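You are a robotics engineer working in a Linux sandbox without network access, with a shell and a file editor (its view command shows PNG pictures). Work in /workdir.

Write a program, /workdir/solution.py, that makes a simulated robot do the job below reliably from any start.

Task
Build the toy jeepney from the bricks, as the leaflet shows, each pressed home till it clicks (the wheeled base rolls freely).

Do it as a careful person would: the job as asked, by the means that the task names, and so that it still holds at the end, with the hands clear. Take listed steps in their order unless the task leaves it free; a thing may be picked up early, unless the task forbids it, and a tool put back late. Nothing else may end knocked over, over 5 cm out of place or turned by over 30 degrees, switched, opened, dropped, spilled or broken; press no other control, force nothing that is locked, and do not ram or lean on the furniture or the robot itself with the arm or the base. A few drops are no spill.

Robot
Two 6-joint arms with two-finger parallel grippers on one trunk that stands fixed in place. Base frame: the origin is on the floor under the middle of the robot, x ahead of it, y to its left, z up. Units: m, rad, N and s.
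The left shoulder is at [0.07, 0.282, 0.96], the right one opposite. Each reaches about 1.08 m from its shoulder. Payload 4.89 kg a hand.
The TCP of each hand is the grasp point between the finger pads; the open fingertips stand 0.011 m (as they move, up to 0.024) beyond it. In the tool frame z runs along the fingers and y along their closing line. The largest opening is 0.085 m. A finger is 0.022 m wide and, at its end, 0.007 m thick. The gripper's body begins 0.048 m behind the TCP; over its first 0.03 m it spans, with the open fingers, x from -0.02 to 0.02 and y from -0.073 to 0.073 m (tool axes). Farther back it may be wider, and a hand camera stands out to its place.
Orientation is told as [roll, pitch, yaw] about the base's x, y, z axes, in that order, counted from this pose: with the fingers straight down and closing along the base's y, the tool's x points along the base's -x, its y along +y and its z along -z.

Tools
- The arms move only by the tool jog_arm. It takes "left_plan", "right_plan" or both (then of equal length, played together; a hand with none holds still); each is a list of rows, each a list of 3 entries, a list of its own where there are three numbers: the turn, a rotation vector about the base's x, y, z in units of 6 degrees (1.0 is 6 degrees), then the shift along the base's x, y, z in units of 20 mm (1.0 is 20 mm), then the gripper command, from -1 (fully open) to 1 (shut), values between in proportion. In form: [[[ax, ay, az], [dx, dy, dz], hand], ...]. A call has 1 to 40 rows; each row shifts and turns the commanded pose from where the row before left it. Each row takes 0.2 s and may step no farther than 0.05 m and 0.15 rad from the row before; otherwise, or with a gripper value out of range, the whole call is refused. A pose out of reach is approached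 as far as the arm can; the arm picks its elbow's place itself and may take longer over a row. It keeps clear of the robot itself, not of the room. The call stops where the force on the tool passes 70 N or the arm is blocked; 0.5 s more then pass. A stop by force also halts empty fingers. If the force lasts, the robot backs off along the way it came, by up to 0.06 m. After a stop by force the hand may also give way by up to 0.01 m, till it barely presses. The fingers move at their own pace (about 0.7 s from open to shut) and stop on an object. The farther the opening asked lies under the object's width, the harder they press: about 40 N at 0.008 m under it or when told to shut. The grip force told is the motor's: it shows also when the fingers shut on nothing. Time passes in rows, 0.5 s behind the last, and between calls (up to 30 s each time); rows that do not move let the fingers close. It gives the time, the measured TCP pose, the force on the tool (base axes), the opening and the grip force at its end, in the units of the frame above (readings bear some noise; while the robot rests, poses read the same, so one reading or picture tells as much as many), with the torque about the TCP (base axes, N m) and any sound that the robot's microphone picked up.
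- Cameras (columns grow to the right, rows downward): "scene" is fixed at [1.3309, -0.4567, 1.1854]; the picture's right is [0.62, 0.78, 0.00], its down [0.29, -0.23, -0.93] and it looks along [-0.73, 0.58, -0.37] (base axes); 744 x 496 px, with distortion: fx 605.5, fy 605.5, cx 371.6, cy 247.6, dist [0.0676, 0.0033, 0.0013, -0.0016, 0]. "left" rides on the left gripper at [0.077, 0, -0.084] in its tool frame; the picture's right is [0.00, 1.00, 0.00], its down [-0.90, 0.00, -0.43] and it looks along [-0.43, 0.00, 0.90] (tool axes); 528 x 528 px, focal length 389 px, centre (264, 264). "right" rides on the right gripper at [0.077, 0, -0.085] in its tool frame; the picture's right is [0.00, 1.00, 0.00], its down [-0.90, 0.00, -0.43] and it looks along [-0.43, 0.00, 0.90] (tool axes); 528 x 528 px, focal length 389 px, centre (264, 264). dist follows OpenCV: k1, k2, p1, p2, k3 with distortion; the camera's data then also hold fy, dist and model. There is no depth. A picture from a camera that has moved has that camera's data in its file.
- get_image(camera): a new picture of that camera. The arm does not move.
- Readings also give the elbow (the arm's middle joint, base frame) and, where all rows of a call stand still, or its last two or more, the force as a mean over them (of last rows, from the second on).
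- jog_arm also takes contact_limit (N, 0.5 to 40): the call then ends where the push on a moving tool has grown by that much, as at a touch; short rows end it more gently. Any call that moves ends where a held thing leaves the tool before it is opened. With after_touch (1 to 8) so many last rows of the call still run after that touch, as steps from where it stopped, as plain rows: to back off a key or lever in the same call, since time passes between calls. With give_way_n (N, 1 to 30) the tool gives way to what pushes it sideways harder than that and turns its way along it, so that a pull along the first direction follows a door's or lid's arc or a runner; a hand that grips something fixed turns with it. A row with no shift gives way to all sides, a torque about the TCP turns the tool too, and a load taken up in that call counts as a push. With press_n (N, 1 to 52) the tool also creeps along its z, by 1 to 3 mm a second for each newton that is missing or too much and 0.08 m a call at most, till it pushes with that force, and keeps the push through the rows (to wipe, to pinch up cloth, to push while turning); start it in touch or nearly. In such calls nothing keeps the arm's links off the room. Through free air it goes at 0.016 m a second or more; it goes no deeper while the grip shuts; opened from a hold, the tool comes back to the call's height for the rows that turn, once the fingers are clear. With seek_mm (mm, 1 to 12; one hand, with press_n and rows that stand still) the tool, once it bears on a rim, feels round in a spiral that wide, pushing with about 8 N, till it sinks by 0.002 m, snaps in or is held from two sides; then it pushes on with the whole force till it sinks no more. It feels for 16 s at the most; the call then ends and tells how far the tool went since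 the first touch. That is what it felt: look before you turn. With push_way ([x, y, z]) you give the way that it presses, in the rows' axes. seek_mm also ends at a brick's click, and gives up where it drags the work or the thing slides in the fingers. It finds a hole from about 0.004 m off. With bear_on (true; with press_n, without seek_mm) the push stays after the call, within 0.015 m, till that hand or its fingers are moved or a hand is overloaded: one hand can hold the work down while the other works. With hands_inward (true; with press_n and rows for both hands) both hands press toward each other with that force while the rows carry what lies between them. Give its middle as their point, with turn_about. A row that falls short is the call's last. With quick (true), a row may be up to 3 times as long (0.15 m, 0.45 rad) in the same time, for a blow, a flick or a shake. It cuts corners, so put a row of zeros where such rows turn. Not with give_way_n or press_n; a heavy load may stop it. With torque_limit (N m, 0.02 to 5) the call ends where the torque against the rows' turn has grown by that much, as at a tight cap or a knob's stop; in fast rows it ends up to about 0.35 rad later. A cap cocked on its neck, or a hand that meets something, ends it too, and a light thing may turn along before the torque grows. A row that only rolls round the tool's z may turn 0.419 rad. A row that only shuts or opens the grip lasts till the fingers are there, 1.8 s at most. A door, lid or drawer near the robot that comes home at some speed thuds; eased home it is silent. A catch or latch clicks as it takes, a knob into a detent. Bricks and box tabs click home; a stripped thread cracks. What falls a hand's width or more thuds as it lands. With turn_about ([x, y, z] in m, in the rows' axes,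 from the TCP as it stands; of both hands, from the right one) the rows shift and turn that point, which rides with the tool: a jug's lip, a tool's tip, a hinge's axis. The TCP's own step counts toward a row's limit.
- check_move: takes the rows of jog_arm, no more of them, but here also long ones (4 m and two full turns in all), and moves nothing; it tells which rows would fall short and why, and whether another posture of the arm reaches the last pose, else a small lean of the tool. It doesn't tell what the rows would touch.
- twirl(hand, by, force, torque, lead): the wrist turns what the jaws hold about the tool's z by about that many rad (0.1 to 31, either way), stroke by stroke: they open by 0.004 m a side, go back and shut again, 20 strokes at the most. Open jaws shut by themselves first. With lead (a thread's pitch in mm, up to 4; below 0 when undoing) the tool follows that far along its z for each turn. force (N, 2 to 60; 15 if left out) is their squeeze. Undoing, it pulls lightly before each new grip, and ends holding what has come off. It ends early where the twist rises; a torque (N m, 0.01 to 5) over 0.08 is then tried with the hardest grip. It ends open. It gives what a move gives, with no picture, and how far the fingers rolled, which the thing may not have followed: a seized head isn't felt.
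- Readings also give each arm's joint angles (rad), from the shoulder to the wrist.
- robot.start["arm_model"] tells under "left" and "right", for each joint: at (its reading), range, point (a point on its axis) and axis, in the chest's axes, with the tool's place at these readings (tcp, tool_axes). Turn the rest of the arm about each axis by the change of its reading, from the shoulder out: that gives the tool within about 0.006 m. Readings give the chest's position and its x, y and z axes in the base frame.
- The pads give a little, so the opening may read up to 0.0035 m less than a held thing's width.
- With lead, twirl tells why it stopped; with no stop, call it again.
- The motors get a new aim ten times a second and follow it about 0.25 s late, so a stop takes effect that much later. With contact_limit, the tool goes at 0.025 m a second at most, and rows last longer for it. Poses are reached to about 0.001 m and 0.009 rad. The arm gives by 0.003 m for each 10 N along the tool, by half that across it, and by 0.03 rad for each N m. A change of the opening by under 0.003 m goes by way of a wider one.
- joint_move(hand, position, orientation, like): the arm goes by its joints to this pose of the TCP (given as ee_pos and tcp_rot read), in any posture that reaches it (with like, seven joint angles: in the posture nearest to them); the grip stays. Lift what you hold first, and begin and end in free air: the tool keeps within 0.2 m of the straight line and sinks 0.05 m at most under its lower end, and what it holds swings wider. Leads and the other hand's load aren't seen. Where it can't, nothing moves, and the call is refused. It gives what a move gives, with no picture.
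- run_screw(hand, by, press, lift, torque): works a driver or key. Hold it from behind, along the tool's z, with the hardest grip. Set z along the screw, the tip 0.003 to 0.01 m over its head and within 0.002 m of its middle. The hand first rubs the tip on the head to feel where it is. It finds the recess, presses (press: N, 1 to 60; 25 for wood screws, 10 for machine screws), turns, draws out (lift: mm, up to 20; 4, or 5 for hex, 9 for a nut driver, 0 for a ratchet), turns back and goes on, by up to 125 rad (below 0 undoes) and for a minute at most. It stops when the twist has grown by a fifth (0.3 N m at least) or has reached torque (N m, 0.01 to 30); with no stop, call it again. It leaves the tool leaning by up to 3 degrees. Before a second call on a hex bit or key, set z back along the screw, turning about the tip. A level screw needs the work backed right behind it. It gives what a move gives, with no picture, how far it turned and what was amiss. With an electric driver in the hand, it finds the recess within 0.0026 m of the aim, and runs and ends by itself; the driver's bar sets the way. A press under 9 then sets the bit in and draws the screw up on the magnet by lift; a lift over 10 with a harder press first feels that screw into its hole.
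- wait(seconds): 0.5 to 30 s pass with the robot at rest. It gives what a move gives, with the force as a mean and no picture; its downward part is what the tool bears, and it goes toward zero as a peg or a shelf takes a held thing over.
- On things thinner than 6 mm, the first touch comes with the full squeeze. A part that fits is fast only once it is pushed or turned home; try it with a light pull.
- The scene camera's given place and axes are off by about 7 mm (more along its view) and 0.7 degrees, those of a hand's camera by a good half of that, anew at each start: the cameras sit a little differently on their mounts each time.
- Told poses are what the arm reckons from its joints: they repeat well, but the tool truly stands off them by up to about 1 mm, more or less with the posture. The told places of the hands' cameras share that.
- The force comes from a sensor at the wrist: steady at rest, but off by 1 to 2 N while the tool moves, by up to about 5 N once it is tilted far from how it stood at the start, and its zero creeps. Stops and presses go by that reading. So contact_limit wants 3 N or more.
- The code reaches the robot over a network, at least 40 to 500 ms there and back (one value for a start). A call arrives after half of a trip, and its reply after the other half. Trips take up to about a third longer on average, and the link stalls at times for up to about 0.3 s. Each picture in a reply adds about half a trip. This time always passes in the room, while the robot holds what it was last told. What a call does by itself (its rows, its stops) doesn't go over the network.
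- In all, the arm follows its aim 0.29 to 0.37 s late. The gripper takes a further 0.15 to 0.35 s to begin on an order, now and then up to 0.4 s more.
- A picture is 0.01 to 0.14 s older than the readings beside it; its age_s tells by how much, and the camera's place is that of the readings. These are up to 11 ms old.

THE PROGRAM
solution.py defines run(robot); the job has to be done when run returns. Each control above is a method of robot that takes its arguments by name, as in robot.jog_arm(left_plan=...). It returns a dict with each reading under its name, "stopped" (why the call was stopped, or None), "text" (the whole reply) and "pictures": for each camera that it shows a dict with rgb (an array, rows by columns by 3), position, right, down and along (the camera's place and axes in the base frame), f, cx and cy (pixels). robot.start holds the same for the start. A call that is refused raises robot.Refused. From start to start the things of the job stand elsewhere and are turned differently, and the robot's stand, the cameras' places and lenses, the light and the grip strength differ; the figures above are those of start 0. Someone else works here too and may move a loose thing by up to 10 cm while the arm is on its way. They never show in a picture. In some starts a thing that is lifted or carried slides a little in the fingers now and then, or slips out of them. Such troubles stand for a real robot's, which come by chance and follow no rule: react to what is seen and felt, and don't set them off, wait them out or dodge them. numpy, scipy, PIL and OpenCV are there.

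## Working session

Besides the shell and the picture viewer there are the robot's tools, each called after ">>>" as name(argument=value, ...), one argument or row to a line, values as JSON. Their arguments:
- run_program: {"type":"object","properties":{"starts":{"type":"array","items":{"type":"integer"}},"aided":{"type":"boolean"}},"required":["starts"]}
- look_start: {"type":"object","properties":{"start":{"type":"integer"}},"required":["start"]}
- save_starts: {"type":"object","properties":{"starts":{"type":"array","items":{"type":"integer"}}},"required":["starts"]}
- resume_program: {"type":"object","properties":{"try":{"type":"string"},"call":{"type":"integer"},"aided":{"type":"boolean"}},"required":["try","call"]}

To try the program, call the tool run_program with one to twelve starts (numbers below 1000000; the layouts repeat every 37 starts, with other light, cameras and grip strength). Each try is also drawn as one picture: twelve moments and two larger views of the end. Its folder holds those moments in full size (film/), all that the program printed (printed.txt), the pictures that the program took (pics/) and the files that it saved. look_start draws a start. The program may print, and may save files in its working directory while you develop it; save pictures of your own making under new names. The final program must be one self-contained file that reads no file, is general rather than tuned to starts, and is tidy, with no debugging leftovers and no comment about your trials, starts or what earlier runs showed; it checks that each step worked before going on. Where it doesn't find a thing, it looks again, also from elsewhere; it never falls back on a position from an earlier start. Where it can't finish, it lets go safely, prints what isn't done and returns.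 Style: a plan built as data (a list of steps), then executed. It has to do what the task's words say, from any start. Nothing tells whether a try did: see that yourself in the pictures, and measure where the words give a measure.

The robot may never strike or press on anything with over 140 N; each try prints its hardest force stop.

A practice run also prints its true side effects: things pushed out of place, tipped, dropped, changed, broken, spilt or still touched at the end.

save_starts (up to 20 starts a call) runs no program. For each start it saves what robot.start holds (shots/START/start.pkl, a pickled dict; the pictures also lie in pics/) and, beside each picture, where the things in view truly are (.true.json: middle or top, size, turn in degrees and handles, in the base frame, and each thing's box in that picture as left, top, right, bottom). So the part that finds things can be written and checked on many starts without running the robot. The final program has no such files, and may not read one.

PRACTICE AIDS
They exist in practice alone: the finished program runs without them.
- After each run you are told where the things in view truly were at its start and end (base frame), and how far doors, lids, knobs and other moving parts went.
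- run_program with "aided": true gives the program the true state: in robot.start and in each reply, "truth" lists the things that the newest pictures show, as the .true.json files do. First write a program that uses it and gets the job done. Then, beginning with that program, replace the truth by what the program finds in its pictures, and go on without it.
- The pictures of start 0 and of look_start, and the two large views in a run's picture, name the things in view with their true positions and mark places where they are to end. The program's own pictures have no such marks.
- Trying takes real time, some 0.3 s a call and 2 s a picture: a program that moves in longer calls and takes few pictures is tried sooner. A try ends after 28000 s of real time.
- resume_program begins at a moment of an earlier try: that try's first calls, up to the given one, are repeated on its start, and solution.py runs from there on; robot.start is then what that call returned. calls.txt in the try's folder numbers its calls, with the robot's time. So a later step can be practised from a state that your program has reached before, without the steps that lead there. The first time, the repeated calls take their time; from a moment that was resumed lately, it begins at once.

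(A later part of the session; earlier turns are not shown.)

View /workdir/viz/a.png

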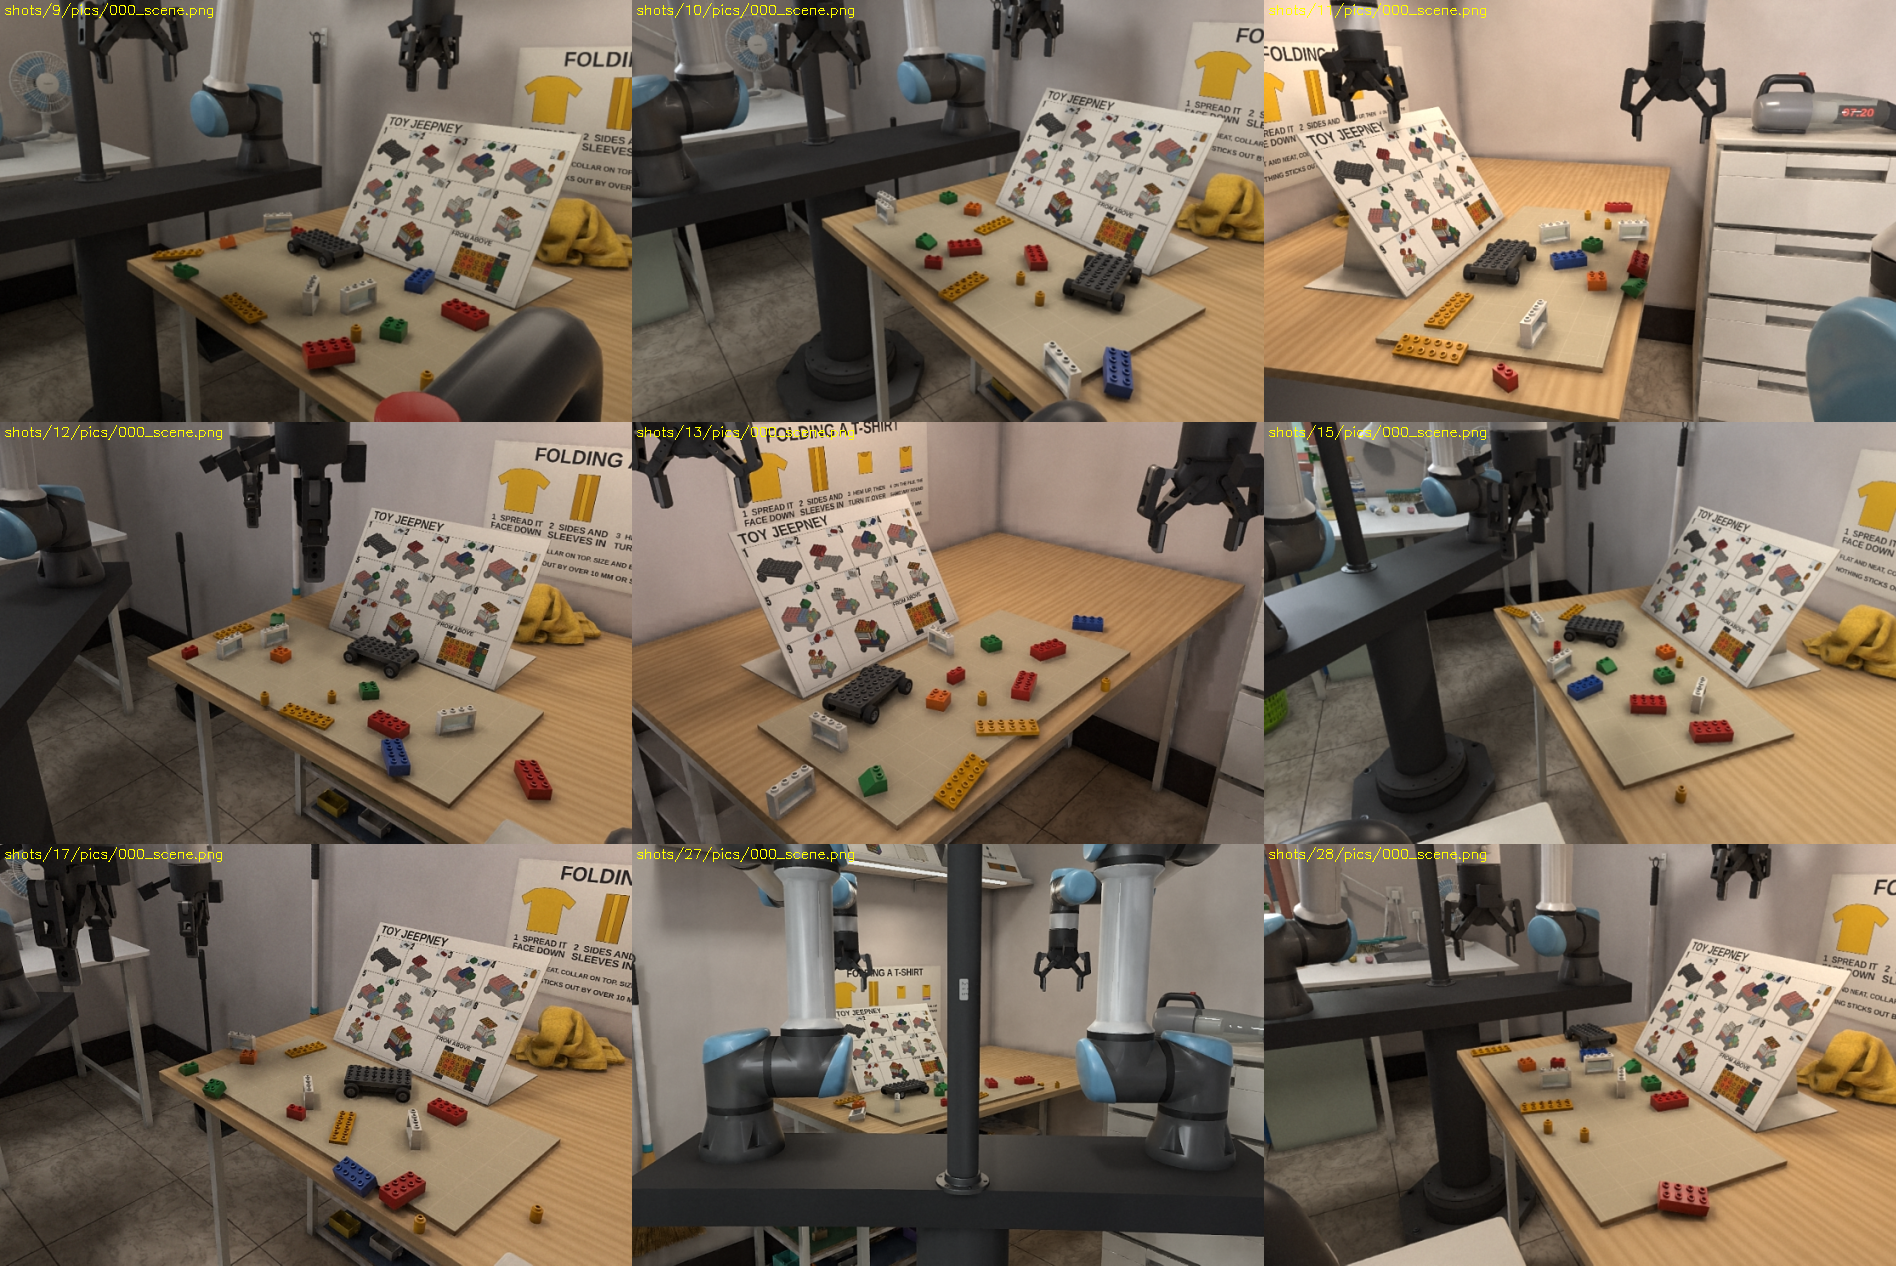

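```bash
cd /workdir; python3 - <<'E'
import json,pickle,glob,collections
allT=[]
for s in range(37):
    T={}
    for c in ['scene','left','right']:
        for t in json.load(open(f'shots/{s}/pics/000_{c}.true.json'))['things']:
            T[(t['name'],tuple(t['centre']))]=t
    for t in T.values():
        t['s']=s
        allT.append(t)
for t in allT:
    if 'toy wheel' in t['name']: continue
    if t.get('tilt',1)!=0 or (t['foot_top_z'][0] not in (0.72,0.729)) : print({k:v for k,v in t.items() if k!='box'})
import numpy as np
P=np.array([t['centre'] for t in allT if t['size'][0]<0.2])
print(P.min(0),P.max(0))
print([t for t in allT if 'toy wheel' in t['name']][:5])
E
```

```text
{'name': 'yellow two-by-six building plate', 'centre': [0.317, 0.041, 0.73], 'size': [0.096, 0.032, 0.011], 'yaw': 129.0, 'tilt': 6, 'foot_top_z': [0.72, 0.74], 's': 3}
{'name': 'orange two-by-two brick', 'centre': [0.607, -0.124, 0.737], 'size': [0.032, 0.032, 0.023], 'yaw': -12.0, 'tilt': 18, 'foot_top_z': [0.72, 0.754], 's': 3}
{'name': 'red one-by-two brick', 'centre': [0.329, 0.147, 0.728], 'size': [0.032, 0.016, 0.023], 'yaw': 87.0, 'tilt': 90, 'foot_top_z': [0.72, 0.736], 's': 6}
{'name': 'red two-by-four brick', 'centre': [0.989, 0.013, 0.738], 'size': [0.064, 0.032, 0.023], 'yaw': -64.0, 'tilt': 13, 'foot_top_z': [0.72, 0.756], 's': 7}
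{'name': 'yellow two-by-six building plate', 'centre': [0.328, 0.037, 0.731], 'size': [0.096, 0.032, 0.011], 'yaw': 6.0, 'tilt': 7, 'foot_top_z': [0.72, 0.742], 's': 8}
{'name': 'yellow two-by-six building plate', 'centre': [0.375, -0.016, 0.731], 'size': [0.096, 0.032, 0.011], 'yaw': 46.0, 'tilt': 7, 'foot_top_z': [0.72, 0.741], 's': 9}
{'name': 'orange two-by-two brick', 'centre': [0.398, 0.083, 0.739], 'size': [0.032, 0.032, 0.023], 'yaw': -35.0, 'tilt': 22, 'foot_top_z': [0.72, 0.758], 's': 9}
{'name': 'blue two-by-four brick', 'centre': [0.998, -0.034, 0.737], 'size': [0.064, 0.032, 0.023], 'yaw': -49.0, 'tilt': 10, 'foot_top_z': [0.72, 0.754], 's': 10}
{'name': 'red two-by-four brick', 'centre': [0.973, 0.011, 0.738], 'size': [0.064, 0.032, 0.023], 'yaw': -55.0, 'tilt': 11, 'foot_top_z': [0.72, 0.755], 's': 11}
{'name': 'red two-by-four brick', 'centre': [0.647, -0.075, 0.737], 'size': [0.064, 0.032, 0.023], 'yaw': 0.0, 'tilt': 21, 'foot_top_z': [0.72, 0.753], 's': 11}
{'name': 'green two-by-two sloped brick', 'centre': [0.556, -0.078, 0.737], 'size': [0.032, 0.032, 0.023], 'yaw': 72.0, 'tilt': 23, 'foot_top_z': [0.72, 0.754], 's': 11}
{'name': 'yellow two-by-six building plate', 'centre': [0.326, 0.168, 0.731], 'size': [0.096, 0.032, 0.011], 'yaw': 88.0, 'tilt': 20, 'foot_top_z': [0.72, 0.742], 's': 11}
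{'name': 'yellow two-by-six building plate', 'centre': [0.532, 0.01, 0.733], 'size': [0.096, 0.032, 0.011], 'yaw': 146.0, 'tilt': 17, 'foot_top_z': [0.72, 0.745], 's': 13}
{'name': 'yellow two-by-six building plate', 'centre': [0.373, 0.05, 0.731], 'size': [0.096, 0.032, 0.011], 'yaw': 153.0, 'tilt': 7, 'foot_top_z': [0.72, 0.742], 's': 15}
{'name': 'blue two-by-four brick', 'centre': [0.837, -0.097, 0.736], 'size': [0.064, 0.032, 0.023], 'yaw': 130.0, 'tilt': 20, 'foot_top_z': [0.72, 0.753], 's': 17}
{'name': 'green two-by-two brick', 'centre': [0.577, 0.171, 0.737], 'size': [0.032, 0.032, 0.023], 'yaw': -33.0, 'tilt': 20, 'foot_top_z': [0.72, 0.755], 's': 17}
{'name': 'green two-by-two brick', 'centre': [0.492, -0.174, 0.737], 'size': [0.032, 0.032, 0.023], 'yaw': -85.0, 'tilt': 15, 'foot_top_z': [0.72, 0.754], 's': 19}
{'name': 'green two-by-two sloped brick', 'centre': [0.37, 0.1, 0.736], 'size': [0.032, 0.032, 0.023], 'yaw': 41.0, 'tilt': 18, 'foot_top_z': [0.72, 0.753], 's': 19}
{'name': 'white one-by-four window frame', 'centre': [0.446, 0.194, 0.746], 'size': [0.064, 0.016, 0.043], 'yaw': 168.0, 'tilt': 9, 'foot_top_z': [0.72, 0.772], 's': 19}
{'name': 'white one-by-four window frame', 'centre': [0.286, 0.036, 0.728], 'size': [0.064, 0.016, 0.043], 'yaw': 77.0, 'tilt': 90, 'foot_top_z': [0.72, 0.736], 's': 19}
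{'name': 'yellow round brick', 'centre': [0.703, -0.316, 0.728], 'size': [0.016, 0.016, 0.023], 'yaw': 135.0, 'tilt': 90, 'foot_top_z': [0.717, 0.738], 's': 20}
{'name': 'red one-by-two brick', 'centre': [0.548, 0.203, 0.737], 'size': [0.032, 0.016, 0.023], 'yaw': -37.0, 'tilt': 24, 'foot_top_z': [0.72, 0.754], 's': 20}
{'name': 'red two-by-four brick', 'centre': [0.839, -0.361, 0.737], 'size': [0.064, 0.032, 0.023], 'yaw': -34.0, 'tilt': 10, 'foot_top_z': [0.72, 0.754], 's': 24}
{'name': 'red two-by-four brick', 'centre': [0.899, -0.286, 0.738], 'size': [0.064, 0.032, 0.023], 'yaw': -16.0, 'tilt': 11, 'foot_top_z': [0.72, 0.757], 's': 24}
{'name': 'green two-by-two sloped brick', 'centre': [0.402, 0.139, 0.737], 'size': [0.032, 0.032, 0.023], 'yaw': 87.0, 'tilt': 13, 'foot_top_z': [0.72, 0.753], 's': 24}
{'name': 'yellow round brick', 'centre': [0.932, -0.266, 0.728], 'size': [0.016, 0.016, 0.023], 'yaw': -134.0, 'tilt': 90, 'foot_top_z': [0.718, 0.738], 's': 27}
{'name': 'white one-by-four window frame', 'centre': [0.533, 0.296, 0.732], 'size': [0.064, 0.016, 0.043], 'yaw': -174.0, 'tilt': 104, 'foot_top_z': [0.719, 0.744], 's': 27}
{'name': 'dark grey wheeled base', 'centre': [0.414, 0.277, 0.743], 'size': [0.128, 0.09, 0.036], 'yaw': -2.0, 'tilt': 5, 'foot_top_z': [0.719, 0.766], 's': 28}
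{'name': 'red two-by-four brick', 'centre': [1.038, 0.106, 0.738], 'size': [0.064, 0.032, 0.023], 'yaw': 60.0, 'tilt': 13, 'foot_top_z': [0.72, 0.756], 's': 28}
{'name': 'green two-by-two brick', 'centre': [0.714, -0.122, 0.738], 'size': [0.032, 0.032, 0.023], 'yaw': 36.0, 'tilt': 17, 'foot_top_z': [0.72, 0.755], 's': 32}
{'name': 'green two-by-two sloped brick', 'centre': [0.388, -0.047, 0.737], 'size': [0.032, 0.032, 0.023], 'yaw': 20.0, 'tilt': 21, 'foot_top_z': [0.72, 0.753], 's': 32}
{'name': 'red one-by-two brick', 'centre': [0.394, 0.144, 0.737], 'size': [0.032, 0.016, 0.023], 'yaw': 131.0, 'tilt': 23, 'foot_top_z': [0.72, 0.754], 's': 32}
{'name': 'yellow two-by-six building plate', 'centre': [0.516, 0.25, 0.732], 'size': [0.096, 0.032, 0.011], 'yaw': -8.0, 'tilt': 8, 'foot_top_z': [0.72, 0.743], 's': 33}
{'name': 'green two-by-two sloped brick', 'centre': [0.605, 0.325, 0.739], 'size': [0.032, 0.032, 0.023], 'yaw': -178.0, 'tilt': 21, 'foot_top_z': [0.72, 0.758], 's': 34}
{'name': 'yellow two-by-six building plate', 'centre': [0.471, 0.149, 0.734], 'size': [0.096, 0.032, 0.011], 'yaw': -61.0, 'tilt': 18, 'foot_top_z': [0.72, 0.748], 's': 34}
{'name': 'orange two-by-two brick', 'centre': [0.624, -0.015, 0.738], 'size': [0.032, 0.032, 0.023], 'yaw': -150.0, 'tilt': 22, 'foot_top_z': [0.72, 0.756], 's': 34}
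{'name': 'green two-by-two sloped brick', 'centre': [0.393, 0.208, 0.737], 'size': [0.032, 0.032, 0.023], 'yaw': 101.0, 'tilt': 19, 'foot_top_z': [0.72, 0.754], 's': 36}
{'name': 'white one-by-four window frame', 'centre': [1.044, -0.022, 0.747], 'size': [0.064, 0.016, 0.043], 'yaw': 40.0, 'tilt': 12, 'foot_top_z': [0.72, 0.774], 's': 36}Traceback (most recent call last):
  File "<stdin>", line 15, in <module>
KeyError: 'size'
```

```bash
cd /workdir; cat > lib0.py <<'E'
import numpy as np, cv2, pickle
from scipy.spatial.transform import Rotation as Rot
R0=np.diag([-1.,1,-1])
def rpy2R(r): return Rot.from_euler('xyz',r).as_matrix()@R0
def R2rpy(R): return Rot.from_matrix(R@R0).as_euler('xyz')
class Arm:
    def __init__(s,robot,side):
        s.robot=robot; s.side=side; s.last=robot.start; s.g=-1.
        s.p=np.array(robot.start[side+'_ee_pos']); s.R=rpy2R(robot.start[side+'_tcp_rot'])
    def pose(s): return np.array(s.last[s.side+'_ee_pos']), rpy2R(s.last[s.side+'_tcp_rot'])
    def rows(s,p,R,step=0.04,ang=0.13,g=None,n=None):
        p0,Ra=s.pose()
        rv=Rot.from_matrix(R@Ra.T).as_rotvec(); d=np.asarray(p)-p0
        n=n or max(1,int(np.ceil(max(np.linalg.norm(d)/step,np.linalg.norm(rv)/ang))))
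        if g is not None: s.g=g
        return [[(rv/n/np.radians(6)).tolist(),(d/n/0.02).tolist(),float(s.g)] for _ in range(n)]
    def jog(s,rows,**kw):
        for i in range(0,len(rows),40):
            s.last=s.robot.jog_arm(**{s.side+'_plan':rows[i:i+40]},**kw)
        return s.last
    def goto(s,p,R,step=0.04,ang=0.13,g=None,n=None,**kw):
        return s.jog(s.rows(p,R,step,ang,g,n),**kw)
    def still(s,n=1,g=None,**kw):
        if g is not None: s.g=g
        return s.jog([[[0,0,0],[0,0,0],float(s.g)]]*n,**kw)
E
cat lib0.py > solution.py; cat >> solution.py <<'E'
def run(robot):
    L=Arm(robot,'left')
    print(robot.start.keys())
    R=Rot.from_euler('x',np.radians(30)).as_matrix()@rpy2R([0,0,np.pi/2])
    cam=np.array([0.077,0,-0.084]); al=R@np.array([-0.43,0,0.9])
    r=L.goto([0.6,0.15,1.05],rpy2R([0,0,np.pi/2])); print(r['text']); print(r.keys(), r['pictures'].keys())
    bot=np.array([0.664,0.342,0.725]); top=np.array([0.664,0.50,0.985])
    r=L.goto((bot+top)/2-al*0.36-R@cam,R,g=-1); r=robot.get_image(camera='left'); print(r['text'])
    for fr in (0.8,0.5,0.2):
        for dx in (-0.15,-0.05,0.05,0.15):
            tgt=bot+(top-bot)*fr+[dx,0,dx*0.035]
            tgt=bot+(top-bot)*fr+[dx,dx*0.035,0]
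            r=L.goto(tgt-al*0.165-R@cam,R)
            print(r['stopped'],r['t'],r['left_ee_pos'],r['pictures'].keys())
            r=robot.get_image(camera='left')
E
```

```text
(no output)
```

>>> run_program(
  starts=[0],
  aided=true,
)

```text
start 0: the program ran to its end; ended at 28 s after 27 calls; force stops 0; side effects: none; picture: runs/003_start0/film.png
truly, at the start (base frame, m): dark grey wheeled base middle [0.624, 0.081, 0.747], turned 71.0 degrees; red two-by-four brick middle [0.731, 0.01, 0.741], turned 92.0 degrees; red two-by-four brick middle [0.878, 0.062, 0.741], turned -94.0 degrees; blue two-by-four brick middle [0.699, 0.265, 0.741], turned -92.0 degrees; green two-by-two brick middle [0.519, 0.217, 0.741], turned -17.0 degrees; yellow round brick middle [0.749, 0.234, 0.741], turned -106.0 degrees; yellow round brick middle [1.042, 0.145, 0.732], turned 131.0 degrees; green two-by-two sloped brick middle [0.322, 0.073, 0.732], turned 105.0 degrees; white one-by-four window frame middle [0.913, 0.185, 0.75], turned 175.0 degrees; white one-by-four window frame middle [0.397, 0.0, 0.75], turned 13.0 degrees; white one-by-four window frame middle [0.423, 0.296, 0.75], turned -179.0 degrees; yellow two-by-six building plate middle [0.489, 0.064, 0.734], turned -5.0 degrees; yellow two-by-six building plate middle [0.738, 0.16, 0.734], turned 106.0 degrees; orange two-by-two brick middle [0.583, 0.227, 0.741], turned 90.0 degrees; red one-by-two brick middle [0.447, 0.258, 0.741], turned 108.0 degrees; jeepney leaflet middle [0.664, 0.431, 0.853], turned 2.0 degrees
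truly, at the end (base frame, m): dark grey wheeled base middle [0.624, 0.081, 0.747], turned 71.0 degrees; red two-by-four brick middle [0.731, 0.01, 0.741], turned 92.0 degrees; red two-by-four brick middle [0.878, 0.062, 0.741], turned -94.0 degrees; blue two-by-four brick middle [0.699, 0.265, 0.741], turned -92.0 degrees; green two-by-two brick middle [0.519, 0.217, 0.741], turned -17.0 degrees; yellow round brick middle [0.749, 0.234, 0.741], turned -106.0 degrees; yellow round brick middle [1.042, 0.145, 0.732], turned 131.0 degrees; green two-by-two sloped brick middle [0.322, 0.073, 0.732], turned 105.0 degrees; white one-by-four window frame middle [0.913, 0.185, 0.75], turned 175.0 degrees; white one-by-four window frame middle [0.397, 0.0, 0.75], turned 13.0 degrees; white one-by-four window frame middle [0.423, 0.296, 0.75], turned -179.0 degrees; yellow two-by-six building plate middle [0.489, 0.064, 0.734], turned -5.0 degrees; yellow two-by-six building plate middle [0.738, 0.16, 0.734], turned 106.0 degrees; orange two-by-two brick middle [0.583, 0.227, 0.741], turned 90.0 degrees; red one-by-two brick middle [0.447, 0.258, 0.741], turned 108.0 degrees; jeepney leaflet middle [0.664, 0.431, 0.853], turned 2.0 degrees
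truly, parts that move: toy wheel turns from 0 (shut) to 360 (open) degrees: -0 at the start, -0 to -0 on the way, -0 at the end
dict_keys(['stopped', 'text', 't', 'left_ee_pos', 'left_tcp_rot', 'left_ft_force', 'left_wrist_torque', 'left_gripper_width', 'left_finger_force', 'left_joint angles', 'left_elbow', 'right_ee_pos', 'right_tcp_rot', 'right_ft_force', 'right_wrist_torque', 'right_gripper_width', 'right_finger_force', 'right_joint angles', 'right_elbow', 'chest position', 'chest axes', 'truth', 'pictures', 'arm_model'])
t: 3.4
left_ee_pos: [0.5996, 0.1501, 1.0505]
left_tcp_rot: [0.004, 0.0, 1.571]
left_ft_force: [-1.1, 1.2, 0.1]
left_wrist_torque: [-0.16, -0.15, 0.01]
left_gripper_width: 0.0853
left_finger_force: 0.1
left_joint angles: [0.239, 0.25, 0.0, 1.524, 1.77, 1.571, 1.81]
left_elbow: [0.16, 0.388, 1.372]
right_ee_pos: [0.5817, -0.1771, 1.083]
right_tcp_rot: [0.0, 0.0, 0.0]
right_ft_force: [-0.5, 0.3, 0.0]
right_wrist_torque: [-0.05, -0.07, -0.01]
right_gripper_width: 0.0853
right_finger_force: 0.0
right_joint angles: [0.201, 0.169, 0.0, 1.541, 1.71, 1.571, 0.201]
right_elbow: [0.128, -0.399, 1.3789]
left joints allow a turn about the tool's z of: [4.712, -1.222]
chest position: [-0.0002, -0.0002, 0.96]
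chest axes: [[1.0, 0.0, 0.0001], [0.0, 1.0, 0.0001], [-0.0001, -0.0001, 1.0]]
dict_keys(['stopped', 'text', 't', 'left_ee_pos', 'left_tcp_rot', 'left_ft_force', 'left_wrist_torque', 'left_gripper_width', 'left_finger_force', 'left_joint angles', 'left_elbow', 'right_ee_pos', 'right_tcp_rot', 'right_ft_force', 'right_wrist_torque', 'right_gripper_width', 'right_finger_force', 'right_joint angles', 'right_elbow', "left joints allow a turn about the tool's z of", 'chest position', 'chest axes', 'truth', 'pictures']) dict_keys([])
taken
None 7.5 [0.5135, 0.4371, 0.9916] dict_keys([])
None 9.1 [0.6142, 0.4388, 0.9925] dict_keys([])
None 10.7 [0.7138, 0.4432, 0.9912] dict_keys([])
None 12.3 [0.8141, 0.4461, 0.9919] dict_keys([])
None 15.3 [0.5143, 0.3887, 0.9141] dict_keys([])
None 16.9 [0.6143, 0.393, 0.9137] dict_keys([])
None 18.5 [0.7136, 0.3949, 0.9136] dict_keys([])
None 20.1 [0.8143, 0.3994, 0.9142] dict_keys([])
None 22.6 [0.5136, 0.3414, 0.8359] dict_keys([])
None 24.2 [0.6148, 0.3443, 0.836] dict_keys([])
None 25.8 [0.7141, 0.3481, 0.8358] dict_keys([])
None 27.4 [0.8135, 0.3517, 0.8357] dict_keys([])
```

```bash
cd /workdir; ls runs/003_start0 runs/003_start0/pics; cat runs/003_start0/calls.txt | head -8
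```

```text
runs/003_start0:
calls.txt
film
film.png
pics
printed.txt
solution.py

runs/003_start0/pics:
000_left.json
000_left.png
000_right.json
000_right.png
000_scene.json
000_scene.png
004_left.json
004_left.png
006_left.json
006_left.png
008_left.json
008_left.png
011_left.json
011_left.png
013_left.json
013_left.png
015_left.json
015_left.png
018_left.json
018_left.png
020_left.json
020_left.png
022_left.json
022_left.png
025_left.json
025_left.png
027_left.json
027_left.png
029_left.json
029_left.png
031_left.json
031_left.png
1 3.4 s jog_arm
2 5.2 s jog_arm
3 5.3 s get_image
4 7.5 s jog_arm
5 7.7 s get_image
6 9.1 s jog_arm
7 9.2 s get_image
8 10.7 s jog_arm
```

View /workdir/runs/003_start0/film.png

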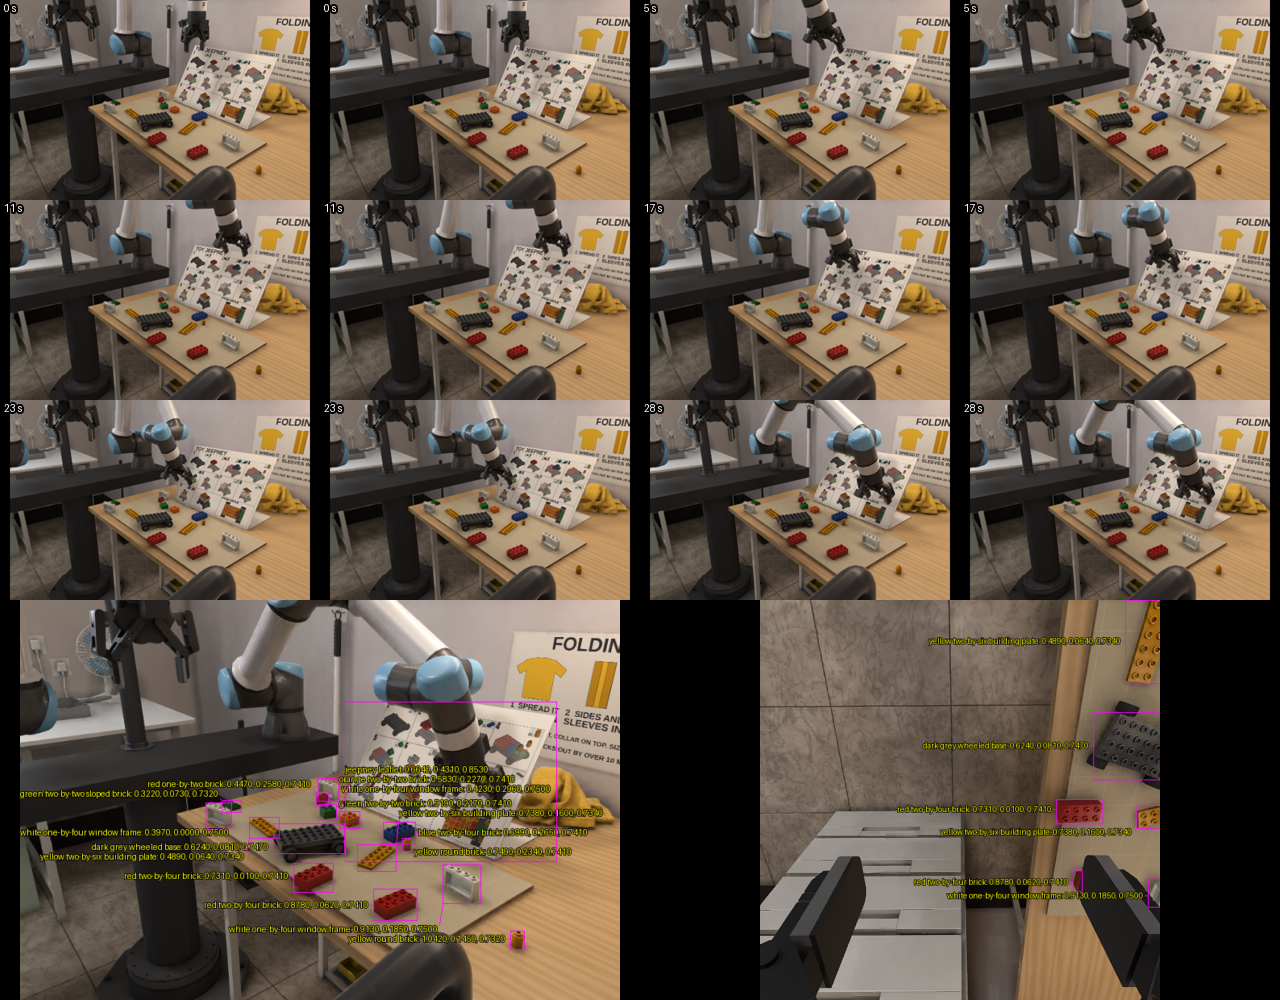

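```bash
cd /workdir; python3 - <<'E'
import cv2,numpy as np,glob
fs=sorted(glob.glob('runs/003_start0/pics/0*_left.png'))[1:]
ims=[cv2.rotate(cv2.imread(f),cv2.ROTATE_180) for f in fs]
cv2.imwrite('viz/leaf0.png',cv2.resize(ims[0],None,fx=2,fy=2,interpolation=cv2.INTER_CUBIC))
for r in range(3):
    a=[cv2.resize(i,None,fx=1.7,fy=1.7,interpolation=cv2.INTER_CUBIC) for i in ims[1+4*r:5+4*r]]
    cv2.imwrite(f'viz/leaf{r+1}.png',np.vstack([np.hstack(a[:2]),np.hstack(a[2:])]))
E
```

```text
(no output)
```

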